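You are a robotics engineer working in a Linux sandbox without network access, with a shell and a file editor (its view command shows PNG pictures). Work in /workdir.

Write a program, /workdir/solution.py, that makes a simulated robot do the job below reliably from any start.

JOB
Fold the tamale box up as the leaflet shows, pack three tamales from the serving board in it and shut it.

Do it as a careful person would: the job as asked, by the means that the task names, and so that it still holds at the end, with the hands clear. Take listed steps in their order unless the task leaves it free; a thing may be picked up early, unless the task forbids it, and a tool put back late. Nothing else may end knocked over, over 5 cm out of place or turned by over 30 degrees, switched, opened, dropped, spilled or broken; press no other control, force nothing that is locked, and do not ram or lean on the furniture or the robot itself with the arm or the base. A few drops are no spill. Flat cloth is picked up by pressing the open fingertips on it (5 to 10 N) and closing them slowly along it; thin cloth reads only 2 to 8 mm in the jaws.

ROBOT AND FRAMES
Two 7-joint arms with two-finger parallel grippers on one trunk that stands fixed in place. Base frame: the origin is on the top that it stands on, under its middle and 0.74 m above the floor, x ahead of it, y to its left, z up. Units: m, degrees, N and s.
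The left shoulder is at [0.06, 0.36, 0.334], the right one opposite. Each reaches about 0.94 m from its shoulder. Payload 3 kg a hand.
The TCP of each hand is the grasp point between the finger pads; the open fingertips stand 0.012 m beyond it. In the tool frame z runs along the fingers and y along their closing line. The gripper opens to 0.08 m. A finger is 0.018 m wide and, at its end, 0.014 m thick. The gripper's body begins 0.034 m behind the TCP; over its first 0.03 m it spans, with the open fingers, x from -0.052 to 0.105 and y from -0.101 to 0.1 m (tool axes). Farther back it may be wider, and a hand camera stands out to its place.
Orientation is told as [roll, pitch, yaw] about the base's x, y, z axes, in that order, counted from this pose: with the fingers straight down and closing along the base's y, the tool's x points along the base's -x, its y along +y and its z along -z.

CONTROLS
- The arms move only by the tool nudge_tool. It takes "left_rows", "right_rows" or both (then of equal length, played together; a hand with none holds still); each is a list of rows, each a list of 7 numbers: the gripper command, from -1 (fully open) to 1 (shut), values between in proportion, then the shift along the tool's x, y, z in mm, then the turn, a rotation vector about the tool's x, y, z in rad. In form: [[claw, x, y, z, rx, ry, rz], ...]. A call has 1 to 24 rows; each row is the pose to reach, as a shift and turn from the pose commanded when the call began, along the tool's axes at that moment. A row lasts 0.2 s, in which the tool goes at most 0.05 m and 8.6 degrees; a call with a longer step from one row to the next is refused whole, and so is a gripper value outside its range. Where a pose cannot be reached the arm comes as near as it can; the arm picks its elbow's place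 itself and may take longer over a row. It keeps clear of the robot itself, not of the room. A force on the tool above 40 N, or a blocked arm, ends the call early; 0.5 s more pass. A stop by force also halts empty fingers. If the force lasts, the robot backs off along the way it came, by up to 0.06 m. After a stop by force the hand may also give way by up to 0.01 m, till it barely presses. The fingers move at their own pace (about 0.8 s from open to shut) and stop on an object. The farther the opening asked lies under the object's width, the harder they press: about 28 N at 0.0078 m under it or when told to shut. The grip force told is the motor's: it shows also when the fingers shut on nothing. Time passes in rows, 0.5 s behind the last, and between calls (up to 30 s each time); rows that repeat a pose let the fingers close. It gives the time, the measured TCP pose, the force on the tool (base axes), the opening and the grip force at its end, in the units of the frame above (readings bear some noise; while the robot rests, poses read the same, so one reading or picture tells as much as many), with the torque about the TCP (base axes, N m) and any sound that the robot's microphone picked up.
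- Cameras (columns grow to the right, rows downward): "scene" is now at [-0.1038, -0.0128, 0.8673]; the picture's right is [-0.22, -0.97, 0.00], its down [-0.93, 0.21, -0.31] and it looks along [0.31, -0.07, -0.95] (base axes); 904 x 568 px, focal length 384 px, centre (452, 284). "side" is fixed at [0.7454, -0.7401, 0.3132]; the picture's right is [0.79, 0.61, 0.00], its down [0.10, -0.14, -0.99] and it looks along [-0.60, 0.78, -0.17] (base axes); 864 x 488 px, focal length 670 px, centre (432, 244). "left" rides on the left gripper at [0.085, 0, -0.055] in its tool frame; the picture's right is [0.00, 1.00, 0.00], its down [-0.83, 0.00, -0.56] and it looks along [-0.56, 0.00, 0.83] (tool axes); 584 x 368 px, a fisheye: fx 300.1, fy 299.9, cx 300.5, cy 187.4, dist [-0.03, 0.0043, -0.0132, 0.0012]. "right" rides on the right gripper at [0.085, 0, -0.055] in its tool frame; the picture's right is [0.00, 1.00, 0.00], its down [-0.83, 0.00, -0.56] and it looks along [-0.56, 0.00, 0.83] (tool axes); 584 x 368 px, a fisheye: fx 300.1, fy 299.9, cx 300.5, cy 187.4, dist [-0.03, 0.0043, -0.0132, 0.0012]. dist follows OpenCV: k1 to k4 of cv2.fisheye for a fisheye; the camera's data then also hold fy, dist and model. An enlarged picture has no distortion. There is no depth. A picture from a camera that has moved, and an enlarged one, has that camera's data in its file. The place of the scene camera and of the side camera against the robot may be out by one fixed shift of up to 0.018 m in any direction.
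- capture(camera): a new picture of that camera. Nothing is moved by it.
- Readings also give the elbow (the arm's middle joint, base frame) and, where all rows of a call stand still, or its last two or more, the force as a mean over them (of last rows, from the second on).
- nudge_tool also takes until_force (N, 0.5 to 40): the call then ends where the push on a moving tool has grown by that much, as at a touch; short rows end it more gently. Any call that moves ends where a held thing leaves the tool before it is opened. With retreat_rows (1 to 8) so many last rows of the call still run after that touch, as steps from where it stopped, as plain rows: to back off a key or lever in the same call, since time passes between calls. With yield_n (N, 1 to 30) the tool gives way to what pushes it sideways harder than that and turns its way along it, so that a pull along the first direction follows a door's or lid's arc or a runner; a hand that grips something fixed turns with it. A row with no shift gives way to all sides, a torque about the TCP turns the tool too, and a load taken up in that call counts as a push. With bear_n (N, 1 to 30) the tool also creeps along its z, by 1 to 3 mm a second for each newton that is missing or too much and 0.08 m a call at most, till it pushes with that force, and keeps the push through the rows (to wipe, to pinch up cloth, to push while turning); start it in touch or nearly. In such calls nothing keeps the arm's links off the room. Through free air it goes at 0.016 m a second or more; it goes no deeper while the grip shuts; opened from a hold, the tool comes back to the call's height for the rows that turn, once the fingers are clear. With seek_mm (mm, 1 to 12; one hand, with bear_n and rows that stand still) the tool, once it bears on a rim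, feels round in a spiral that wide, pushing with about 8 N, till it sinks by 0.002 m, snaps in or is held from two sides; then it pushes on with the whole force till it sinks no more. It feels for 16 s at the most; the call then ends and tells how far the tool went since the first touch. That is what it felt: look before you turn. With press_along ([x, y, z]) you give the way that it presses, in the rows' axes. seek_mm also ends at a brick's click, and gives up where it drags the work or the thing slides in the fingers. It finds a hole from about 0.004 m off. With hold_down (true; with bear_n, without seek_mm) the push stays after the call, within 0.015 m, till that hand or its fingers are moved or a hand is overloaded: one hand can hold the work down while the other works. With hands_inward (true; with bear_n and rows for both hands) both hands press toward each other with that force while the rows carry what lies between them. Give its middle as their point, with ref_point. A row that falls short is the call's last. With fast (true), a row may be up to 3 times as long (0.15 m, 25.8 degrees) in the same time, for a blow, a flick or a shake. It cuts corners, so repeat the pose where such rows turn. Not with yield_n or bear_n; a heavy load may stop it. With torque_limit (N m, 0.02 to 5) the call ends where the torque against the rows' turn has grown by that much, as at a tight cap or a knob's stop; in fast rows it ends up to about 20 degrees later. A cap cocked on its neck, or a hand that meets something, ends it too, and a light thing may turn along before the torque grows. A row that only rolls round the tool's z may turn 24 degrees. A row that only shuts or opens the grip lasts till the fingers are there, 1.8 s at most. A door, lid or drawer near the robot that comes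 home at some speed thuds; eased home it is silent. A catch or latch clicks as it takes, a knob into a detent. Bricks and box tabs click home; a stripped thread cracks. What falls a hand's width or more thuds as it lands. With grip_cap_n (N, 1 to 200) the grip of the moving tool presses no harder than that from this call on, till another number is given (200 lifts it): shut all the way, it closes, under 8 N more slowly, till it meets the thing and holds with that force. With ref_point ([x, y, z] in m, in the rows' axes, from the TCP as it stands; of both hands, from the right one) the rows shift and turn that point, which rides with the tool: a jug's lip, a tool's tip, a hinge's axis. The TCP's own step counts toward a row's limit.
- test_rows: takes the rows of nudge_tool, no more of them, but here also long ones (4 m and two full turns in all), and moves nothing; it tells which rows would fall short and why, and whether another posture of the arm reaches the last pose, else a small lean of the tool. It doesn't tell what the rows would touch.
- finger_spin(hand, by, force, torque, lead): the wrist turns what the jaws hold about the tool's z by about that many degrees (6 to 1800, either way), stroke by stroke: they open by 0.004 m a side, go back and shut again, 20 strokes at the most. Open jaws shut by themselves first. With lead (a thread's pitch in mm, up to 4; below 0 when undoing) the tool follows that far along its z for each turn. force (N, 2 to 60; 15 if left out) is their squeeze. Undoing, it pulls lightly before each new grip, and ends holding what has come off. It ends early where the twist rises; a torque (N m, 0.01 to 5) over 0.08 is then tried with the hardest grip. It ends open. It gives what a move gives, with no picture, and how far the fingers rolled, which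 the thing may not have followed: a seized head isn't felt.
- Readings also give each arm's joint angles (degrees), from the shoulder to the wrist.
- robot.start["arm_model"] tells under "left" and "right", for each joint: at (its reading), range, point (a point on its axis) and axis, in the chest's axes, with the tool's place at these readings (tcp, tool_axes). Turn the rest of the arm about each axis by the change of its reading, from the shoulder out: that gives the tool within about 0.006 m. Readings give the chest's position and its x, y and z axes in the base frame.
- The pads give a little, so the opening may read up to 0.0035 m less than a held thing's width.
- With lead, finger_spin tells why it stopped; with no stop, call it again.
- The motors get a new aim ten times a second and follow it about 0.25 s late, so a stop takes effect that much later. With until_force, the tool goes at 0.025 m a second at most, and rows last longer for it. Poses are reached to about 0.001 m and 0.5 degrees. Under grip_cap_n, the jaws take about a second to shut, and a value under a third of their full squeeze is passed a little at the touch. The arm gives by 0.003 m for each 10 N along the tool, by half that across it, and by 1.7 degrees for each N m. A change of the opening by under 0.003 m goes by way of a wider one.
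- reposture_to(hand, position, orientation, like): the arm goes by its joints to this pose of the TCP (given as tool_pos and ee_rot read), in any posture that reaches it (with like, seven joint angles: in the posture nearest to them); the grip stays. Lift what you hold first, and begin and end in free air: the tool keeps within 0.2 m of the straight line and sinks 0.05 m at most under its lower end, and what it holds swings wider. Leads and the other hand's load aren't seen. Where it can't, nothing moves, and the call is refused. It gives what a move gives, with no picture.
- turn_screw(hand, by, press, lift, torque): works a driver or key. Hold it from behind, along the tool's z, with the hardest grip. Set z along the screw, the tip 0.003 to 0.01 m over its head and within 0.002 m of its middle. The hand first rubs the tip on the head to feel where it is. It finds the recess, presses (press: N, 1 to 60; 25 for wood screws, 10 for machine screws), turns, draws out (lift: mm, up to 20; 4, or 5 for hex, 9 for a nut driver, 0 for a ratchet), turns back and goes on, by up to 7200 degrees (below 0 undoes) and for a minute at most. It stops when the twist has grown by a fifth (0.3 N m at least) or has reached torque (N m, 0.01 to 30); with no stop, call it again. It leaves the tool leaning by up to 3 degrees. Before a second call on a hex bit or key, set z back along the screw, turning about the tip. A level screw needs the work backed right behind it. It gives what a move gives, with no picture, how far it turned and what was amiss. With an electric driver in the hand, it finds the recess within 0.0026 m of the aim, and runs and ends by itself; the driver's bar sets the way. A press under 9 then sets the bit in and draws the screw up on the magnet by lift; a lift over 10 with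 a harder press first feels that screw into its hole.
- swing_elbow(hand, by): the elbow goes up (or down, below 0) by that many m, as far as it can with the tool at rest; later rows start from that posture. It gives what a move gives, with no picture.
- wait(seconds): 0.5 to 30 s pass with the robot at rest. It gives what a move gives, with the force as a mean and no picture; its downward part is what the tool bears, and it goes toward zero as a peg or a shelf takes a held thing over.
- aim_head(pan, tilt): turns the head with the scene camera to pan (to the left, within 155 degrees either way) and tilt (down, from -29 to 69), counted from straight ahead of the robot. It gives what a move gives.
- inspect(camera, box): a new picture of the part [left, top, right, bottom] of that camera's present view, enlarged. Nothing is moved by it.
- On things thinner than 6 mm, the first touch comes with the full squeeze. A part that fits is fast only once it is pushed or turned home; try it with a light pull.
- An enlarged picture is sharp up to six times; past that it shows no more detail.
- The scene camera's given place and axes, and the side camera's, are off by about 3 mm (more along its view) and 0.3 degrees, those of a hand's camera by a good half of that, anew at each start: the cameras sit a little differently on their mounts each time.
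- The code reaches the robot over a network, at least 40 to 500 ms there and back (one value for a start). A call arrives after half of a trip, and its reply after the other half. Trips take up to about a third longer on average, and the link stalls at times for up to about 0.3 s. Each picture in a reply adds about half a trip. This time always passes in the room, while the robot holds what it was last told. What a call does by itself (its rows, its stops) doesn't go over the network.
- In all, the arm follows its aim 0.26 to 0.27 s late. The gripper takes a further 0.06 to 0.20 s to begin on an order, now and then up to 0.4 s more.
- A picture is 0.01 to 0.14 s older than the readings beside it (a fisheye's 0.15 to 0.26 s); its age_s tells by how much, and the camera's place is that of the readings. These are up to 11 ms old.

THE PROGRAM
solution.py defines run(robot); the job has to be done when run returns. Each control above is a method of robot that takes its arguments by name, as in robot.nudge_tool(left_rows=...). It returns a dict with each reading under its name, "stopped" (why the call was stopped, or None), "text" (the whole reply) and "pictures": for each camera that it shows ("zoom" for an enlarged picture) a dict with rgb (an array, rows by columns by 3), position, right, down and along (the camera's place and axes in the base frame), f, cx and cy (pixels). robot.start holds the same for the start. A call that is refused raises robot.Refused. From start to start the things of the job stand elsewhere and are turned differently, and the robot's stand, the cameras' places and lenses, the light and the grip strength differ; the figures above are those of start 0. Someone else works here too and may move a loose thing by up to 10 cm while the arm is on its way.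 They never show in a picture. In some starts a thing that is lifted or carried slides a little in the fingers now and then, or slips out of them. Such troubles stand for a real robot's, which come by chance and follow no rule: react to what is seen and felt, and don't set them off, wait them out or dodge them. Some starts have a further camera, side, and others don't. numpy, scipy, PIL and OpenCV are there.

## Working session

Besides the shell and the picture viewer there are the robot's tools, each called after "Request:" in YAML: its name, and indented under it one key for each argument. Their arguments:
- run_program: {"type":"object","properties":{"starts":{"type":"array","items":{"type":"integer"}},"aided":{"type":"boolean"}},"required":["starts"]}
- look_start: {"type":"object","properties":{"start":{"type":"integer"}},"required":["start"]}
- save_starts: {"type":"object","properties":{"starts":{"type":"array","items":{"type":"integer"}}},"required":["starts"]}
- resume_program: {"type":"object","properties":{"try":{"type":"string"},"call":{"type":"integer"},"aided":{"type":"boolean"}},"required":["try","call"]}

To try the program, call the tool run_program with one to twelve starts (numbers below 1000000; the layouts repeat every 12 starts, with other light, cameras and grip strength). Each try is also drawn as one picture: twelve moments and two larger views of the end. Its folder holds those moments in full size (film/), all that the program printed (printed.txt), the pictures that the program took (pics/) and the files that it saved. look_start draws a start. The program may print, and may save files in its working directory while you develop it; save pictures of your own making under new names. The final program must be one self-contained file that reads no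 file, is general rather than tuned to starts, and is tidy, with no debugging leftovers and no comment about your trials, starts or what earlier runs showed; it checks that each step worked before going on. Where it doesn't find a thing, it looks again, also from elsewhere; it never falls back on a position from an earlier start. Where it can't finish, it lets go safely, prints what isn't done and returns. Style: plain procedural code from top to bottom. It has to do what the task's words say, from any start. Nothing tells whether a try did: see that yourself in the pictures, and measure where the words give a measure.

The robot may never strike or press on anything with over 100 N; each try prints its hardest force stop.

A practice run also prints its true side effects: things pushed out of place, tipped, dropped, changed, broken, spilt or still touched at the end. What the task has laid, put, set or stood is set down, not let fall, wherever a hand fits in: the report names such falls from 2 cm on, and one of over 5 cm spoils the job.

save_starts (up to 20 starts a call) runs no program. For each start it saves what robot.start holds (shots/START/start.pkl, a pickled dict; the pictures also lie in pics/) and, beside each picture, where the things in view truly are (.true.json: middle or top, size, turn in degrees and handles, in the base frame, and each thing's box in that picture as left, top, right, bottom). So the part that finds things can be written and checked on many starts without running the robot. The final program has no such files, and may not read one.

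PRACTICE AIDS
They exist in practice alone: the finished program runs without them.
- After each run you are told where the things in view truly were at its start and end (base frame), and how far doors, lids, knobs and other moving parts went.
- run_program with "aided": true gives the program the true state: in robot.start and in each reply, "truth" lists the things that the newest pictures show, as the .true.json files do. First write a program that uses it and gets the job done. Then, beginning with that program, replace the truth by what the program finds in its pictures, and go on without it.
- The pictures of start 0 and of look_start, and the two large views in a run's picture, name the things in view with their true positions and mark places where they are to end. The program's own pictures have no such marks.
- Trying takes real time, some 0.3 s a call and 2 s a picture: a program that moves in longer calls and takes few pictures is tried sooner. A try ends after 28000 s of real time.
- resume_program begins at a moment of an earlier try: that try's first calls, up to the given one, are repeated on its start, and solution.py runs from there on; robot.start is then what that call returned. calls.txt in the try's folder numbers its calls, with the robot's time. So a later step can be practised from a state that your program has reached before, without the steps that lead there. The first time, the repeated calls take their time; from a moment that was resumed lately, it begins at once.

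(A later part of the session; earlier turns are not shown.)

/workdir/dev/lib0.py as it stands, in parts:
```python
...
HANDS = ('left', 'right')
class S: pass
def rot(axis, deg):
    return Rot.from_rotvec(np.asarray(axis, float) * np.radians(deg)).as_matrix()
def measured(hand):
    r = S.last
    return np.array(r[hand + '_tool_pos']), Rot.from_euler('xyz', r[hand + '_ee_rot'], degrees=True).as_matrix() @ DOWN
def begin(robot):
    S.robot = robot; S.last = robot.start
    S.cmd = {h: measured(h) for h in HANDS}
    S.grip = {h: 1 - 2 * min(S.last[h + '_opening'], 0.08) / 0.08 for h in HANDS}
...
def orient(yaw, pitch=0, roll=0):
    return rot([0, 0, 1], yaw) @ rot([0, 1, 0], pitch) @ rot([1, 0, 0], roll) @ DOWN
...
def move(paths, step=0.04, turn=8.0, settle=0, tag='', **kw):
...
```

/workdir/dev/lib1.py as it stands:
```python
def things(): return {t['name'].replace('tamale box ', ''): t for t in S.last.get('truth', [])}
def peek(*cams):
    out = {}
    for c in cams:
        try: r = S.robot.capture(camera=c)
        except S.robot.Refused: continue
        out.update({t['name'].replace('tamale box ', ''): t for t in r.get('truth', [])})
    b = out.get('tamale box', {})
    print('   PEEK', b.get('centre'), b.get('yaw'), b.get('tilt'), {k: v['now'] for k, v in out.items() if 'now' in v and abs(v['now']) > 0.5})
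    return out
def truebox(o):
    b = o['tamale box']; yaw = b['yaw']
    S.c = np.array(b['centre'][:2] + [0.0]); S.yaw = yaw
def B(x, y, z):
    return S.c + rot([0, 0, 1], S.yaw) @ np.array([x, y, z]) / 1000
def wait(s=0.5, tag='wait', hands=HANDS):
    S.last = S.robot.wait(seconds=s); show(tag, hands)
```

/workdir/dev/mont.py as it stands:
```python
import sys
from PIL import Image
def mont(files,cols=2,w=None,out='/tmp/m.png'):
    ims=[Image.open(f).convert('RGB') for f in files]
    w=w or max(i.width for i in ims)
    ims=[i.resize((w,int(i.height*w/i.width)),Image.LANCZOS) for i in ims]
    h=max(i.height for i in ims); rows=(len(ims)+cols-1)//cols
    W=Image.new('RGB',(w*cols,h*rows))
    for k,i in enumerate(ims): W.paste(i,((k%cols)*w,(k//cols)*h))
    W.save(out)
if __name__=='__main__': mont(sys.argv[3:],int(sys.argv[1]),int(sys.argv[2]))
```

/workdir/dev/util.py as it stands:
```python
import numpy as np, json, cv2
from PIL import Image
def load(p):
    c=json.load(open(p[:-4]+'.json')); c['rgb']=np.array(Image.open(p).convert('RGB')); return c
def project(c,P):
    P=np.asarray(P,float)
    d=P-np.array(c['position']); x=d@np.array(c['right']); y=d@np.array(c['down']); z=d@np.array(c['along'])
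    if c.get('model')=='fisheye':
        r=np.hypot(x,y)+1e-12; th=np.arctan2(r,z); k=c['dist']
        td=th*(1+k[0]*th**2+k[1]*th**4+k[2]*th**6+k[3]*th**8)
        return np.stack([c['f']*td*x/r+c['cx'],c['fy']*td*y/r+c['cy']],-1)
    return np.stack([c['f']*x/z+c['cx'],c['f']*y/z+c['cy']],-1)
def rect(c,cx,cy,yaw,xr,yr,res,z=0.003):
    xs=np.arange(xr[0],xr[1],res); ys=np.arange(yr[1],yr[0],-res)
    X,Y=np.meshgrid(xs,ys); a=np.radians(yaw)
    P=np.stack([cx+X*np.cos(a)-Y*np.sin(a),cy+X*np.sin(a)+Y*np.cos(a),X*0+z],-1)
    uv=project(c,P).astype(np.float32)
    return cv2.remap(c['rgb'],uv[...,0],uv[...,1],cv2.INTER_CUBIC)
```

Request:
run_program:
  starts: [0]
  aided: true

```text
start 0: the program ran to its end; ended at 33 s after 17 calls; force stops 0; side effects: tamale box is still touched; picture: runs/011_start0/film.png
truly, at the start (base frame, m): tamale box middle [0.153, 0.098, 0.002], turned -8.0 degrees; tamale middle [0.072, -0.195, 0.022], turned 5.0 degrees; tamale box inside top [0.153, 0.1, 0.003], turned -8.0 degrees; tamale middle [0.154, -0.195, 0.022], turned 0.0 degrees; tamale middle [0.236, -0.195, 0.022], turned -5.0 degrees; tamale box right side middle [0.265, 0.083, 0.002], turned to -0.0 degrees (shut 90.0, open 0.0); tamale box right back ear middle [0.278, 0.182, 0.002], turned to 0.0 degrees (shut 90.0, open 0.0)
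truly, at the end (base frame, m): tamale box middle [0.152, 0.099, 0.002], turned -7.0 degrees; tamale middle [0.072, -0.195, 0.022], turned 5.0 degrees; tamale box inside top [0.152, 0.101, 0.003], turned -7.0 degrees; tamale middle [0.154, -0.195, 0.022], turned 0.0 degrees; tamale middle [0.236, -0.195, 0.022], turned -5.0 degrees; tamale box front wall middle [0.139, 0.0, 0.002], turned to 0.0 degrees (shut 90.0, open 0.0); tamale box right back ear middle [0.277, 0.184, 0.002], turned to 0.0 degrees (shut 90.0, open 0.0); tamale box wall top middle [0.136, -0.03, 0.002], turned to -0.0 degrees (shut 90.0, open 0.0); tamale box right side middle [0.264, 0.085, 0.002], turned to 0.0 degrees (shut 90.0, open 0.0); tamale box back wall middle [0.165, 0.199, 0.002], turned to 0.0 degrees (shut 90.0, open 0.0); tamale box inner wall middle [0.132, -0.059, 0.002], turned to -0.0 degrees (shut 90.0, open 0.0); tamale box right front ear middle [0.252, -0.014, 0.002], turned to 0.0 degrees (shut 90.0, open 0.0); tamale box left front ear middle [0.027, 0.015, 0.002], turned to 0.0 degrees (shut 90.0, open 0.0); tamale box left side middle [0.04, 0.114, 0.002], turned to 0.0 degrees (shut 90.0, open 0.0); tamale box right lid wing middle [0.279, 0.284, 0.002], turned to 0.0 degrees (shut 90.0, open 0.0); tamale box lid middle [0.177, 0.294, 0.002], turned to -0.0 degrees (shut 90.0, open 0.0)
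truly, parts that move: tamale box right side turns from 90 (shut) to 0 (open) degrees: -0 at the start, -0 to 0.5 on the way, 0 at the end; tamale box right back ear turns from 90 (shut) to 0 (open) degrees: 0 at the start, 0 to 0 on the way, 0 at the end; tamale box right lid wing turns from 90 (shut) to 0 (open) degrees: 0 at the start, 0 to 0 on the way, 0 at the end; tamale box lid turns from 90 (shut) to 0 (open) degrees: 0 at the start, 0 to 0 on the way, -0 at the end; tamale box lid flap turns from 90 (shut) to 0 (open) degrees: 0 at the start, 0 to 0 on the way, 0 at the end; tamale box back wall turns from 90 (shut) to 0 (open) degrees: -0 at the start, -0 to -0 on the way, 0 at the end; tamale box front wall turns from 90 (shut) to 0 (open) degrees: -0 at the start, -0 to -0 on the way, 0 at the end; tamale box wall top turns from 90 (shut) to 0 (open) degrees: -0 at the start, -0 to -0 on the way, -0 at the end
           t=2.9 l p=[449.8 298.8 296.2] err=[-0.2 -1.2 -3.8] 0.4 F=[0.3, 0.6, -0.7] o=0.0799 q=[14, -24, -5, 149, -2, 55, -49] 
go         t=8.2 r p=[155.8  43.3  22.9] err=[0.2 1.1 0.9] 0.1 F=[0.1, 0.3, -0.3] o=0.0802 q=[51, 23, 17, 148, -37, 11, 22] 
           t=9.7 r p=[155.7  42.8  15.3] err=[0.1 0.6 1.3] 0.1 F=[0.2, -1.0, 4.0] o=0.0801 q=[52, 24, 16, 148, -39, 10, 23] 
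bear       t=11.4 r p=[155.7  42.9  15. ] err=[0.1 0.7 1. ] 0.2 F=[-1.1, -7.3, 24.3] o=0.0801 q=[52, 24, 15, 148, -39, 10, 23] 
go         t=15.4 l p=[266.2 150.5  24.2] err=[ 0.4  1.  -0.8] 0.2 F=[0.0, 0.0, -0.3] o=0.0799 q=[37, 13, 7, 169, 2, 0, -55] 
down       t=18.4 l p=[266.2 150.1  15.1] err=[0.4 0.6 0.2] 0.2 F=[-0.3, 0.1, 0.1] o=0.0799 q=[38, 16, 6, 169, 2, -2, -55] 
x100.0     t=21.6 l p=[260.9 150.5  15.3] err=[0.  0.3 0.4] 0.2 F=[0.5, 0.0, -0.1] o=0.0799 q=[38, 15, 6, 169, 2, -3, -54] 
x99.0      t=23.3 l p=[260.7 150.5  14.9] err=[0.8 0.2 0. ] 0.3 F=[2.4, -0.5, 0.9] o=0.0799 q=[39, 16, 6, 169, 2, -3, -54] 
x98.0      t=24.9 l p=[260.4 150.5  14.9] err=[1.5 0.  0. ] 0.5 F=[4.7, -0.6, 1.6] o=0.0799 q=[39, 16, 6, 169, 2, -3, -54] 
x97.0      t=26.6 l p=[259.6 150.9  15.3] err=[1.7 0.3 0.4] 0.5 F=[7.3, 0.6, -0.1] o=0.0799 q=[39, 15, 6, 170, 2, -3, -54] 
arc20      t=29.1 l p=[255.  151.7  31.4] err=[ 0.2  0.7 -0.6] 0.2 F=[-0.2, -0.2, 0.3] o=0.0799 q=[36, 10, 9, 171, 2, 0, -54] 
   PEEK [0.152, 0.099, 0.002] -7.0 0 {}
arc45      t=32.6 l p=[242.  152.8  50.2] err=[-0.8  0.2 -0.1] 0.2 F=[-0.4, -0.2, 0.1] o=0.0799 q=[6, 6, 32, 173, -26, 4, -32] 
   PEEK [0.152, 0.099, 0.002] -7.0 0 {}
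```

```bash
cd /workdir/runs/011*/pics; python3 ../../../dev/mont.py 2 800 *zoom.png $(ls *side.png | tail -2)
```

```text
(no output)
```

View /tmp/m.png

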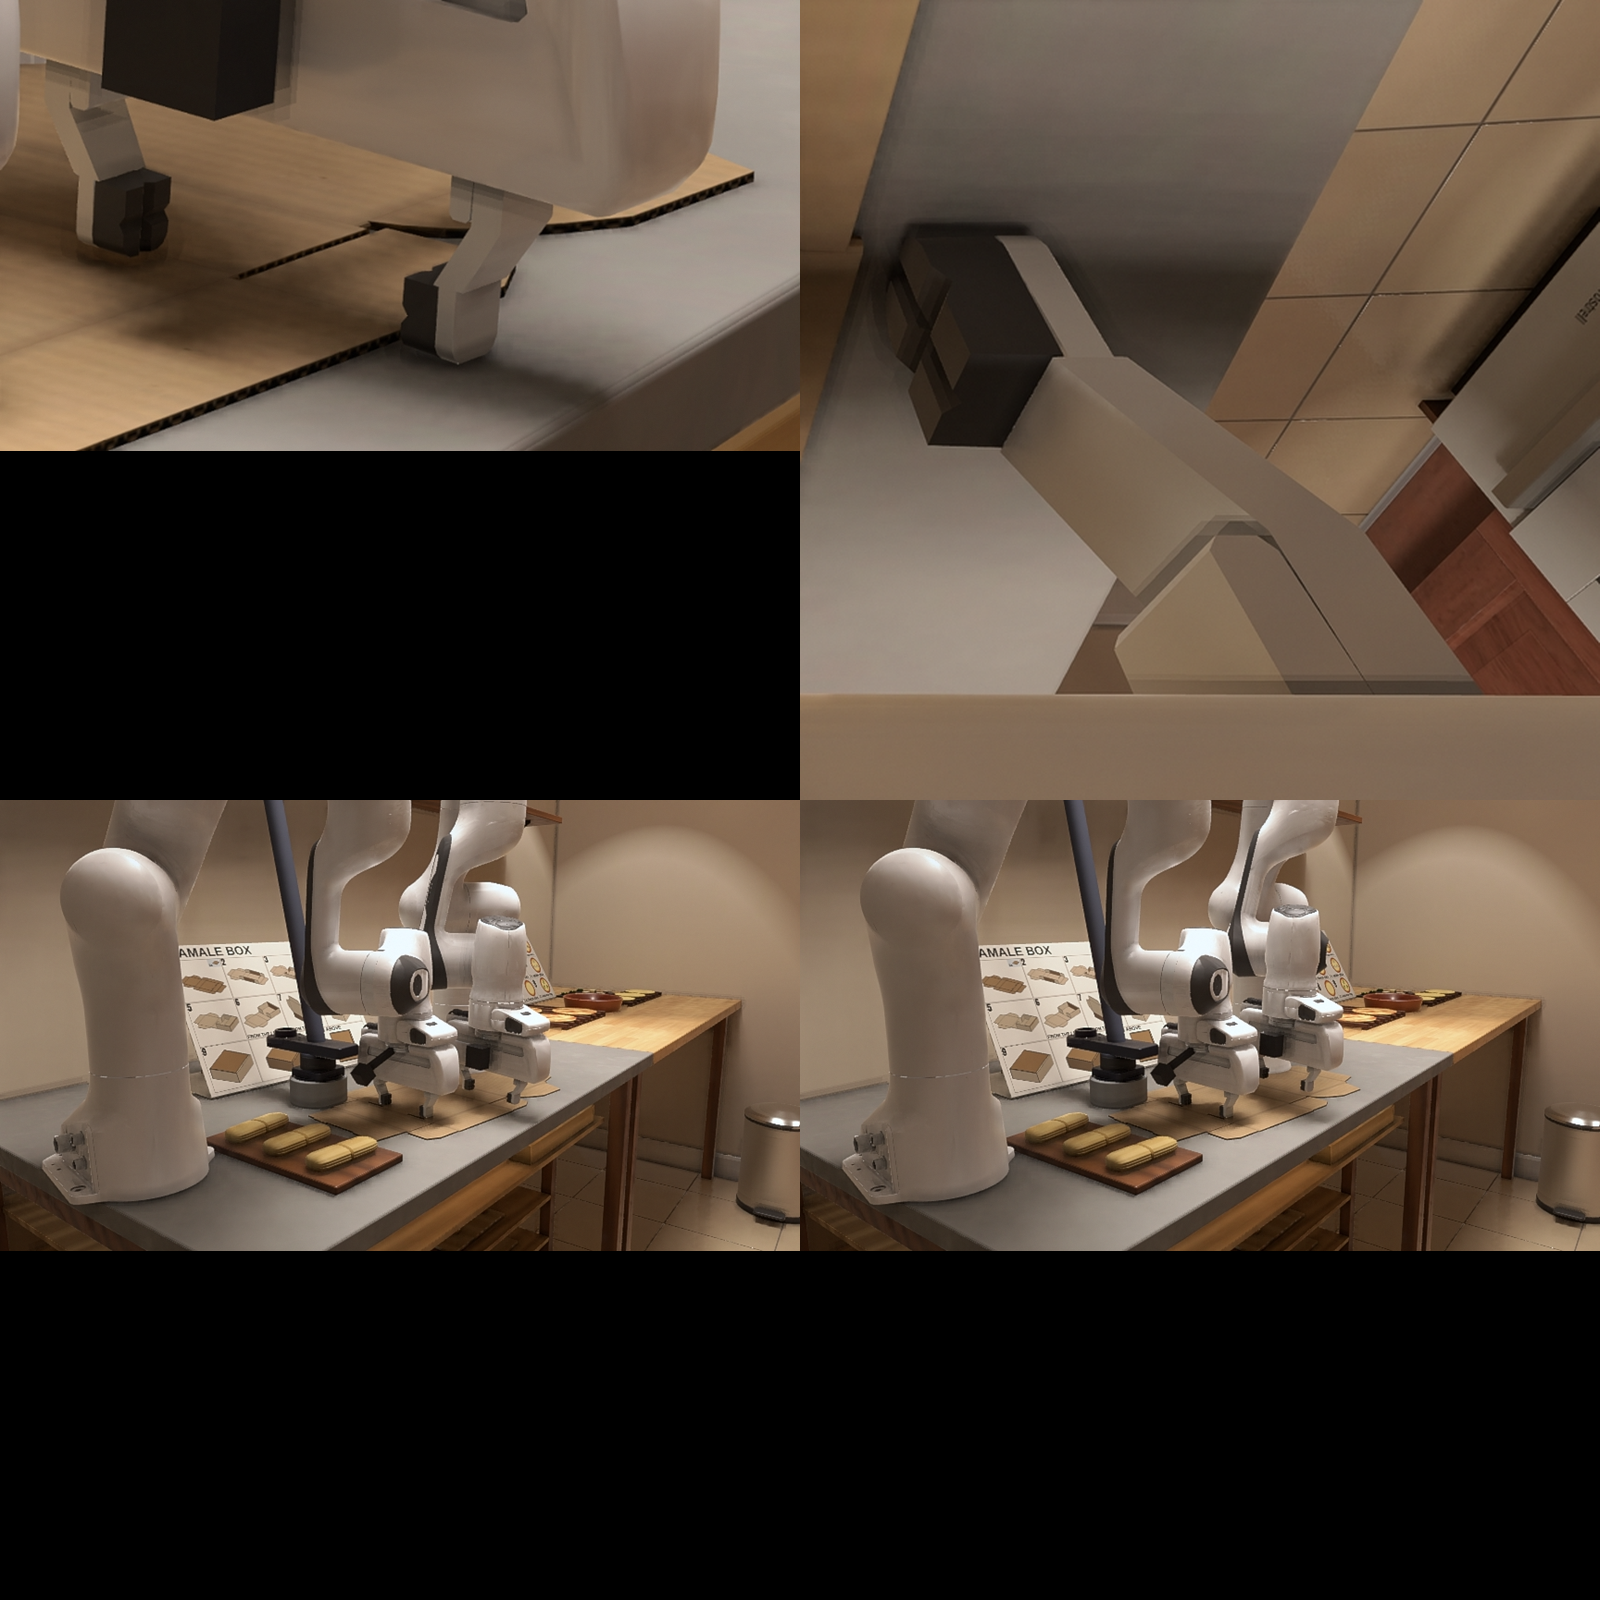

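```bash
cd /workdir; cat >> dev/lib1.py <<'E'
def bf(h):
    r = S.last; return np.round(rot([0, 0, 1], -S.yaw) @ np.array(r.get(h + '_mean force', r[h + '_wrist_force'])), 1)
def bp(h): return np.round(rot([0, 0, 1], -S.yaw) @ (measured(h)[0] - S.c) * 1000, 1)
def show(tag, hands=HANDS):
    if not tag and not S.last['stopped']: return
    for h in hands:
        p, R = measured(h)
        e = rot([0, 0, 1], -S.yaw) @ (p - S.cmd[h][0]) * 1000
        st = S.last['stopped'] or ''
        print(f"{tag} t={S.last['t']:.0f} {h[0]} p={bp(h)} e={np.round(e,1)} F={bf(h)}", 'touch' if 'as much as was asked' in st else st[:200])
E
cat > dev/e9.py <<'E'
def run(robot):
    begin(robot); truebox(things()); S.yaw=-7.6
    move({'left':[(np.array([0.45,0.3,0.3]),orient(-60),1),(np.array([0.45,0.25,0.25]),orient(-180))]})
    R=orient(S.yaw)
    move({'right':[(np.array([0.35,-0.05,0.25]),orient(0),-1),(B(-45,0,100),R,-1),(B(-45,0,22),R)]},tag='go',settle=3)
    move({'right':[(B(-45,0,14),R)]},step=0.003)
    move({'right':[S.cmd['right']]*4},tag='bear',bear_n=30,hold_down=True)
    R=orient(-180+S.yaw); Y=0; z=12.5
    move({'left':[(B(190,Y+30,200),R),(B(155,Y,20),R)]},settle=3)
    move({'left':[(B(155,Y,z),R)]},settle=8,step=0.002,tag='down')
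    move({'left':[(B(143.5,Y,z),R)]},settle=8,step=0.002,tag='push')
    for y in (8,-8,0): move({'left':[(B(143.5,y,z),R)]},settle=8,step=0.002,tag='slide')
    move({'left':[(B(155,Y,z),R)]},step=0.002)
    z=11.9
    move({'left':[(B(155,Y,z),R)]},settle=4,step=0.002,tag='down')
    x=139.5
    move({'left':[(B(x,Y,z),R)]},settle=4,step=0.002,tag='push')
    def arc(a): return (B(x+4*np.sin(np.radians(a))-52*(1-np.cos(np.radians(a))),Y,z+48*np.sin(np.radians(a))),R)
    a0=0
    for a1 in (10,20,30,45):
        move({'left':[arc(a) for a in np.linspace(a0,a1,6)[1:]]},tag=f'arc{a1}',settle=3); a0=a1
        peek('side')
    move({'left':[(B(155,Y,35),R)]},step=0.004,settle=2)
    peek('side')
    robot.wait(seconds=10)
    peek('side')
E
cat dev/lib0.py dev/lib1.py dev/e9.py > solution.py
```

```text
(no output)
```

Request:
run_program:
  starts: [0]
  aided: true

```text
start 0: the program ran to its end; ended at 71 s after 25 calls; force stops 0; side effects: tamale box is still touched; picture: runs/012_start0/film.png
truly, at the start (base frame, m): tamale box middle [0.153, 0.098, 0.002], turned -8.0 degrees; tamale middle [0.072, -0.195, 0.022], turned 5.0 degrees; tamale box inside top [0.153, 0.1, 0.003], turned -8.0 degrees; tamale middle [0.154, -0.195, 0.022], turned 0.0 degrees; tamale middle [0.236, -0.195, 0.022], turned -5.0 degrees; tamale box right side middle [0.265, 0.083, 0.002], turned to -0.0 degrees (shut 90.0, open 0.0); tamale box right back ear middle [0.278, 0.182, 0.002], turned to 0.0 degrees (shut 90.0, open 0.0)
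truly, at the end (base frame, m): tamale box middle [0.151, 0.102, 0.002], turned -8.0 degrees; tamale middle [0.072, -0.195, 0.022], turned 5.0 degrees; tamale box inside top [0.151, 0.103, 0.003], turned -8.0 degrees; tamale middle [0.154, -0.195, 0.022], turned 0.0 degrees; tamale middle [0.236, -0.195, 0.022], turned -5.0 degrees; tamale box right side middle [0.262, 0.087, 0.01], turned to 18.4 degrees (shut 90.0, open 0.0); tamale box left side middle [0.039, 0.117, 0.002], turned to 0.1 degrees (shut 90.0, open 0.0); tamale box right front ear middle [0.248, -0.012, 0.01], turned to -0.0 degrees (shut 90.0, open 0.0); tamale box back wall middle [0.164, 0.202, 0.002], turned to 0.1 degrees (shut 90.0, open 0.0); tamale box front wall middle [0.137, 0.002, 0.002], turned to 0.0 degrees (shut 90.0, open 0.0); tamale box right back ear middle [0.275, 0.186, 0.01], turned to 0.0 degrees (shut 90.0, open 0.0); tamale box left back ear middle [0.052, 0.216, 0.002], turned to 0.1 degrees (shut 90.0, open 0.0); tamale box left front ear middle [0.026, 0.018, 0.002], turned to 0.0 degrees (shut 90.0, open 0.0); tamale box wall top middle [0.134, -0.028, 0.002], turned to -0.0 degrees (shut 90.0, open 0.0); tamale box inner wall middle [0.13, -0.057, 0.002], turned to -0.0 degrees (shut 90.0, open 0.0); tamale box lid middle [0.177, 0.296, 0.002], turned to -0.1 degrees (shut 90.0, open 0.0)
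truly, parts that move: tamale box right side turns from 90 (shut) to 0 (open) degrees: -0 at the start, -0 to 41.9 on the way, 18.4 at the end; tamale box right back ear turns from 90 (shut) to 0 (open) degrees: 0 at the start, 0 to 0 on the way, 0 at the end; tamale box right lid wing turns from 90 (shut) to 0 (open) degrees: 0 at the start, 0 to 0 on the way, 0 at the end; tamale box lid turns from 90 (shut) to 0 (open) degrees: 0 at the start, -0.1 to 0 on the way, -0.1 at the end; tamale box back wall turns from 90 (shut) to 0 (open) degrees: -0 at the start, -0 to 0.1 on the way, 0.1 at the end; tamale box lid flap turns from 90 (shut) to 0 (open) degrees: 0 at the start, 0 to 0 on the way, 0 at the end; tamale box right front ear turns from 90 (shut) to 0 (open) degrees: -0 at the start, -0 to -0 on the way, -0 at the end; tamale box left side turns from 90 (shut) to 0 (open) degrees: -0 at the start, -0 to 0.1 on the way, 0.1 at the end
go t=11 r p=[-45.4   1.1  22.8] e=[-0.4  1.1  0.8] F=[ 0.4  0.5 -0.5] 
bear t=14 r p=[-45.4   0.7  15. ] e=[-0.4  0.7  1. ] F=[-0.1 -9.3 26.1] 
down t=22 l p=[ 1.554e+02 -1.000e-01  1.260e+01] e=[ 0.4 -0.1  0.1] F=[-0.1  0.  -0.1] 
push t=26 l p=[147.1   1.1  12.5] e=[3.6 1.1 0. ] F=[10.7  2.6  0.4] 
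slide t=29 l p=[145.9   7.7  13.8] e=[ 2.4 -0.3  1.3] F=[ 6.  -2.9  0. ] 
slide t=33 l p=[146.   -7.4  13.1] e=[2.5 0.6 0.6] F=[6.4 2.3 0. ] 
slide t=36 l p=[145.9  -0.7  13. ] e=[ 2.4 -0.7  0.5] F=[ 7.3 -2.5  0. ] 
down t=40 l p=[154.7   0.6  12.4] e=[-0.3  0.6  0.5] F=[-0.1  0.1  0. ] 
push t=43 l p=[145.5   0.9  13.6] e=[6.  0.9 1.7] F=[15.8 -0.7 -0.2] 
arc10 t=46 l p=[144.3   0.6  21.5] e=[4.9 0.6 1.3] F=[14.5  2.9 -0.8] 
   PEEK [0.151, 0.102, 0.002] -8.0 0 {'right side': 9.8}
arc20 t=49 l p=[142.3   0.4  30. ] e=[4.6 0.4 1.7] F=[12.7 -0.2 -0.1] 
   PEEK [0.15, 0.102, 0.002] -8.0 0 {'right side': 18.8}
arc30 t=52 l p=[139.2   0.3  38. ] e=[4.6 0.3 2.1] F=[11.4  0.3  2.2] 
   PEEK [0.15, 0.102, 0.002] -8.0 0 {'right side': 27.8}
arc45 t=55 l p=[131.4   0.3  48.7] e=[4.3 0.3 2.9] F=[12.5  0.4  6.7] 
   PEEK [0.15, 0.102, 0.001] -8.0 0 {'right side': 41.9}
   PEEK [0.15, 0.102, 0.002] -8.0 0 {'right side': 18.4}
   PEEK [0.151, 0.102, 0.002] -8.0 0 {'right side': 18.4}
```

```bash
cd /workdir; cat > dev/e10.py <<'E'
def run(robot):
    begin(robot); S.c=np.array([0.1508,0.102,0]); S.yaw=-7.8
    R=orient(-180+S.yaw); Y=0
    def edge(a): return (B(86.5+52*np.cos(np.radians(a))+10.5,Y,52*np.sin(np.radians(a))+12-6),R)
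    move({'left':[(B(155,Y,16),R)]},step=0.004)
    for a in (45,70,90):
        move({'left':[edge(a-20),edge(a-10),edge(a)]},step=0.004,settle=4,tag=f'face{a}'); peek('side')
    move({'left':[(B(135,Y,55),R)]},step=0.004,settle=2)
    peek('side')
    R=orient(-180+S.yaw,-20)
    for a in (115,130):
        move({'left':[edge(90),edge(a-10),edge(a)]},step=0.004,settle=4,tag=f'face{a}'); peek('side')
        move({'left':[edge(95),(B(125,Y,55),R)]},step=0.004,settle=2)
        peek('side')
    robot.wait(seconds=30); robot.wait(seconds=30)
    peek('side')
E
cat dev/lib0.py dev/lib1.py dev/e10.py > solution.py
```

```text
(no output)
```

Request:
resume_program:
  try: "012_start0"
  call: 23
  aided: true

```text
start 0: the program ran to its end; ended at 159 s after 20 calls; force stops 0; side effects: tamale box is still touched; picture: runs/013_start0/film.png
truly, at the start (base frame, m): tamale box middle [0.153, 0.098, 0.002], turned -8.0 degrees; tamale middle [0.072, -0.195, 0.022], turned 5.0 degrees; tamale box inside top [0.153, 0.1, 0.003], turned -8.0 degrees; tamale middle [0.154, -0.195, 0.022], turned 0.0 degrees; tamale middle [0.236, -0.195, 0.022], turned -5.0 degrees; tamale box right side middle [0.265, 0.083, 0.002], turned to -0.0 degrees (shut 90.0, open 0.0); tamale box right back ear middle [0.278, 0.182, 0.002], turned to 0.0 degrees (shut 90.0, open 0.0)
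truly, at the end (base frame, m): tamale box middle [0.151, 0.102, 0.002], turned -8.0 degrees; tamale middle [0.072, -0.195, 0.022], turned 5.0 degrees; tamale box inside top [0.151, 0.103, 0.003], turned -8.0 degrees; tamale middle [0.154, -0.195, 0.022], turned 0.0 degrees; tamale middle [0.236, -0.195, 0.022], turned -5.0 degrees; tamale box right side middle [0.255, 0.088, 0.021], turned to 46.3 degrees (shut 90.0, open 0.0); tamale box left side middle [0.039, 0.117, 0.002], turned to 0.1 degrees (shut 90.0, open 0.0); tamale box right back ear middle [0.268, 0.187, 0.021], turned to 0.0 degrees (shut 90.0, open 0.0); tamale box right front ear middle [0.242, -0.011, 0.021], turned to -0.0 degrees (shut 90.0, open 0.0); tamale box back wall middle [0.164, 0.202, 0.002], turned to 0.1 degrees (shut 90.0, open 0.0); tamale box front wall middle [0.138, 0.002, 0.002], turned to 0.0 degrees (shut 90.0, open 0.0); tamale box left back ear middle [0.052, 0.216, 0.002], turned to 0.1 degrees (shut 90.0, open 0.0); tamale box left front ear middle [0.026, 0.017, 0.002], turned to 0.0 degrees (shut 90.0, open 0.0); tamale box wall top middle [0.134, -0.028, 0.002], turned to -0.0 degrees (shut 90.0, open 0.0); tamale box inner wall middle [0.13, -0.057, 0.002], turned to -0.0 degrees (shut 90.0, open 0.0); tamale box lid middle [0.177, 0.296, 0.002], turned to -0.1 degrees (shut 90.0, open 0.0)
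truly, parts that move: tamale box right side turns from 90 (shut) to 0 (open) degrees: -0 at the start, -0 to 88.8 on the way, 46.3 at the end; tamale box right back ear turns from 90 (shut) to 0 (open) degrees: 0 at the start, 0 to 0.1 on the way, 0 at the end; tamale box right lid wing turns from 90 (shut) to 0 (open) degrees: 0 at the start, 0 to 0 on the way, -0 at the end; tamale box lid turns from 90 (shut) to 0 (open) degrees: 0 at the start, -0.1 to 0 on the way, -0.1 at the end; tamale box back wall turns from 90 (shut) to 0 (open) degrees: -0 at the start, -0 to 0.1 on the way, 0.1 at the end; tamale box lid flap turns from 90 (shut) to 0 (open) degrees: 0 at the start, 0 to 0 on the way, 0 at the end; tamale box right front ear turns from 90 (shut) to 0 (open) degrees: -0 at the start, -0 to -0 on the way, -0 at the end; tamale box left side turns from 90 (shut) to 0 (open) degrees: -0 at the start, -0 to 0.1 on the way, 0.1 at the end
face45 t=63 l p=[135.8   0.6  44.5] e=[2.  0.6 1.7] F=[ 5.8 -0.7  1.3] 
   PEEK [0.15, 0.101, 0.002] -8.0 0 {'right side': 40.5}
face70 t=67 l p=[116.7   1.2  56.2] e=[1.9 1.2 1.3] F=[ 4.6 -0.4  2.6] 
   PEEK [0.15, 0.101, 0.002] -8.0 0 {'right side': 66.9}
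face90 t=71 l p=[97.3  0.4 58.1] e=[0.3 0.4 0.1] F=[2.6 0.4 1.7] 
   PEEK [0.15, 0.101, 0.002] -8.0 0 {'right side': 88.8}
   PEEK [0.15, 0.101, 0.002] -8.0 0 {'right side': 46.4}
face115 t=80 l p=[74.9  0.9 53.8] e=[-0.1  0.9  0.7] F=[ 0.1 -0.1 -0. ] 
   PEEK [0.15, 0.101, 0.002] -8.0 0 {'right side': 46.4}
   PEEK [0.15, 0.101, 0.002] -8.0 0 {'right side': 46.4}
face130 t=91 l p=[64.3  1.1 46.7] e=[0.8 1.1 0.9] F=[-0.1  0.2  0. ] 
   PEEK [0.15, 0.102, 0.002] -8.0 0 {'right side': 46.4}
   PEEK [0.15, 0.102, 0.002] -8.0 0 {'right side': 46.4}
   PEEK [0.151, 0.102, 0.002] -8.0 0 {'right side': 46.3}
```

```bash
cd /workdir; cat > dev/e10.py <<'E'
def run(robot):
    begin(robot); S.c=np.array([0.1508,0.102,0]); S.yaw=-7.8
    R=orient(-180+S.yaw); Y=0
    def edge(a): return (B(86.5+52*np.cos(np.radians(a))+10.5,Y,52*np.sin(np.radians(a))+12-8),R)
    def face(a,r=44):
        s,c=np.sin(np.radians(a)),np.cos(np.radians(a))
        return (B(86.5+r*c+1.5*s+9,Y,1.5+r*s-1.5*c+12),R)
    move({'left':[(B(155,Y,16),R)]},step=0.004)
    move({'left':[edge(a) for a in range(20,91,10)]+[face(100),face(110),face(120)]},step=0.005,settle=4,tag=f'face'); peek('side')
    move({'left':[face(100),(B(135,Y,50),R)]},step=0.005,settle=2)
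    peek('side')
    move({'left':[edge(a) for a in range(50,91,10)]+[face(100),face(110),face(120),face(130)]},step=0.005,settle=4,tag=f'face'); peek('side')
    Rr=orient(S.yaw)
    move({'right':[(B(-45,0,50),Rr),(B(-45,-30,170),Rr)]})
    move({'left':[face(140),face(150)]},step=0.004,settle=4,tag=f'face'); peek('side')
    move({'left':[face(a) for a in (140,130,120,110,100,90)]+[(B(125,Y,55),R)]},step=0.005,settle=2); peek('side')
    move({'right':[(B(-45,0,50),Rr),(B(-45,0,20),Rr),(B(-45,0,11),Rr)]},step=0.02,settle=2)
    move({'left':[edge(a) for a in range(60,91,10)]+[face(100),face(110),face(120),face(130)]},step=0.005,settle=4,tag=f'face')
    move({'right':[(B(-45,0,50),Rr),(B(-45,-30,170),Rr)]})
    move({'left':[face(a) for a in (140,150,160,170)]},step=0.004,settle=4,tag=f'face'); peek('side')
    move({'left':[face(a) for a in (160,150,140,130,120,110,100,90)]+[(B(125,Y,55),R)]},step=0.005,settle=2); peek('side')
    robot.wait(seconds=30)
    peek('side')
E
cat dev/lib0.py dev/lib1.py dev/e10.py > solution.py
```

```text
(no output)
```

Request:
resume_program:
  try: "012_start0"
  call: 23
  aided: true

```text
start 0: the program ran to its end; ended at 136 s after 22 calls; force stops 1, the hardest at 40 N; side effects: none; picture: runs/014_start0/film.png
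truly, at the start (base frame, m): tamale box middle [0.153, 0.098, 0.002], turned -8.0 degrees; tamale middle [0.072, -0.195, 0.022], turned 5.0 degrees; tamale box inside top [0.153, 0.1, 0.003], turned -8.0 degrees; tamale middle [0.154, -0.195, 0.022], turned 0.0 degrees; tamale middle [0.236, -0.195, 0.022], turned -5.0 degrees; tamale box right side middle [0.265, 0.083, 0.002], turned to -0.0 degrees (shut 90.0, open 0.0); tamale box right back ear middle [0.278, 0.182, 0.002], turned to 0.0 degrees (shut 90.0, open 0.0)
truly, at the end (base frame, m): tamale box middle [0.089, 0.117, 0.002], turned -13.0 degrees; tamale middle [0.072, -0.195, 0.022], turned 5.0 degrees; tamale box inside top [0.09, 0.118, 0.003], turned -13.0 degrees; tamale middle [0.154, -0.195, 0.022], turned 0.0 degrees; tamale middle [0.236, -0.195, 0.022], turned -5.0 degrees; tamale box right side middle [0.186, 0.094, 0.025], turned to 60.5 degrees (shut 90.0, open 0.0); tamale box right back ear middle [0.209, 0.192, 0.025], turned to 0.1 degrees (shut 90.0, open 0.0); tamale box front wall middle [0.067, 0.018, 0.002], turned to 0.1 degrees (shut 90.0, open 0.0); tamale box right front ear middle [0.164, -0.003, 0.025], turned to 0.0 degrees (shut 90.0, open 0.0); tamale box wall top middle [0.06, -0.011, 0.002], turned to 0.0 degrees (shut 90.0, open 0.0); tamale box back wall middle [0.112, 0.215, 0.002], turned to -0.0 degrees (shut 90.0, open 0.0); tamale box left side middle [-0.021, 0.142, 0.002], turned to 0.1 degrees (shut 90.0, open 0.0); tamale box inner wall middle [0.053, -0.039, 0.002], turned to 0.0 degrees (shut 90.0, open 0.0); tamale box left front ear middle [-0.043, 0.045, 0.002], turned to 0.1 degrees (shut 90.0, open 0.0); tamale box left back ear middle [0.002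, 0.24, 0.002], turned to 0.1 degrees (shut 90.0, open 0.0); tamale box right lid wing middle [0.234, 0.288, 0.002], turned to 0.0 degrees (shut 90.0, open 0.0)
truly, parts that move: tamale box right side turns from 90 (shut) to 0 (open) degrees: -0 at the start, -0 to 112.4 on the way, 60.5 at the end; tamale box right back ear turns from 90 (shut) to 0 (open) degrees: 0 at the start, 0 to 0.1 on the way, 0.1 at the end; tamale box left side turns from 90 (shut) to 0 (open) degrees: 0.1 at the start, 0.1 to 0.1 on the way, 0.1 at the end; tamale box right front ear turns from 90 (shut) to 0 (open) degrees: 0 at the start, 0 to 0 on the way, 0 at the end; tamale box back wall turns from 90 (shut) to 0 (open) degrees: 0.1 at the start, -0 to 0.1 on the way, -0 at the end; tamale box front wall turns from 90 (shut) to 0 (open) degrees: 0 at the start, 0 to 0.1 on the way, 0.1 at the end; tamale box left back ear turns from 90 (shut) to 0 (open) degrees: 0.1 at the start, 0.1 to 0.1 on the way, 0.1 at the end; tamale box left front ear turns from 90 (shut) to 0 (open) degrees: 0 at the start, 0 to 0.1 on the way, 0.1 at the end
face t=67 l p=[79.3 -0.  54.8] e=[ 4.5 -0.   2.4] F=[ 2.9 -0.2  0.9] 
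   PEEK [0.15, 0.101, 0.002] -8.0 0 {'right side': 112.4}
   PEEK [0.15, 0.101, 0.002] -8.0 0 {'right side': 61.5}
face t=76 l p=[79.8  1.5 54.2] e=[11.5  1.5  6. ] F=[0.8 0.3 2.1] 
   PEEK [0.15, 0.101, 0.002] -8.0 0 {'right side': 112.3}
face t=80 l p=[68.2  0.9 42.3] e=[10.1  0.9  5.5] F=[-0.2  0.1 -0. ] 
   PEEK [0.098, 0.114, 0.002] -13.0 0 {'right side': 62.3}
   PEEK [0.098, 0.114, 0.002] -13.0 0 {'right side': 62.3}
 t=88 r p=[-41.8  -0.4  15.3] e=[ 3.2 -0.4  4.3] F=[ 0.2 -0.3  0.9] stopped in row 3 (right hand): the force on the tool passed its limit at 40 N (the readings are from after the stop); the commanded pose is now the measured one
face t=93 l p=[79.3  1.6 53.4] e=[11.   1.6  5.2] F=[ 0.2  0.2 -0.2] 
face t=98 l p=[62.8  2.  29.5] e=[10.4  2.   6.9] F=[0.3 0.2 0.6] 
   PEEK [0.089, 0.117, 0.002] -13.0 0 {'right side': 60.5}
   PEEK [0.089, 0.117, 0.002] -13.0 0 {'right side': 60.5}
   PEEK [0.089, 0.117, 0.002] -13.0 0 {'right side': 60.5}
```

```bash
cd /workdir/dev; cat > r2.py <<'E'
from util import *
ims=[]
for s in (0,2,4,8,9,11):
    c=load(f'../shots/{s}/pics/000_scene.png')
    T={t['name']:t for t in json.load(open(f'../shots/{s}/pics/000_scene.true.json'))['things']}
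    res=0.0016
    im=np.ascontiguousarray(rect(c,0,0,-90,(-0.48,0.48),(-0.12,0.6),res,0.0))
    P=lambda x,y:(int((0.48-y)/res),int((0.6-x)/res))
    for x in np.arange(-0.1,0.6,0.1): cv2.line(im,P(x,0.48),P(x,-0.48),(0,255,255),1); cv2.putText(im,f'{x:.1f}',P(x,0.48),0,0.4,(255,255,0),1)
    for y in np.arange(-0.4,0.5,0.1): cv2.line(im,P(-0.12,y),P(0.6,y),(0,255,255),1)
    for n in ('tamale box','box leaflet'):
        if n in T:
            t=T[n]; a=np.radians(t['yaw']); pts=[P(t['centre'][0]+u*np.cos(a)*t['size'][0]/2-v*np.sin(a)*t['size'][1]/2,t['centre'][1]+u*np.sin(a)*t['size'][0]/2+v*np.cos(a)*t['size'][1]/2) for u,v in ((1,1),(1,-1),(-1,-1),(-1,1))]
            cv2.polylines(im,[np.array(pts)],True,(255,0,0),1)
    ims.append(im)
Image.fromarray(np.vstack([np.hstack(ims[:3]),np.hstack(ims[3:])])).save('/tmp/m.png')
E
python3 r2.py; cd ..; for s in 0 1 2 3 4 5 6 7 8 9 10 11; do ls shots/$s/pics | grep -c side.png; done | tr '\n' ' '
MUJOCO_GL=osmesa python3 -c "
import mujoco
m=mujoco.MjModel.from_xml_string('<mujoco><worldbody><geom size=\".1\"/></worldbody></mujoco>'); r=mujoco.Renderer(m); print('osmesa ok')" 2>&1 | tail -1; MUJOCO_GL=egl python3 -c "
import mujoco
m=mujoco.MjModel.from_xml_string('<mujoco><worldbody><geom size=\".1\"/></worldbody></mujoco>'); r=mujoco.Renderer(m); print('egl ok')" 2>&1 | tail -1
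```

```text
1 1 1 1 1 1 1 1 1 1 1 1 AttributeError: 'NoneType' object has no attribute 'glGetError'
AttributeError: 'NoneType' object has no attribute 'eglQueryString'
```

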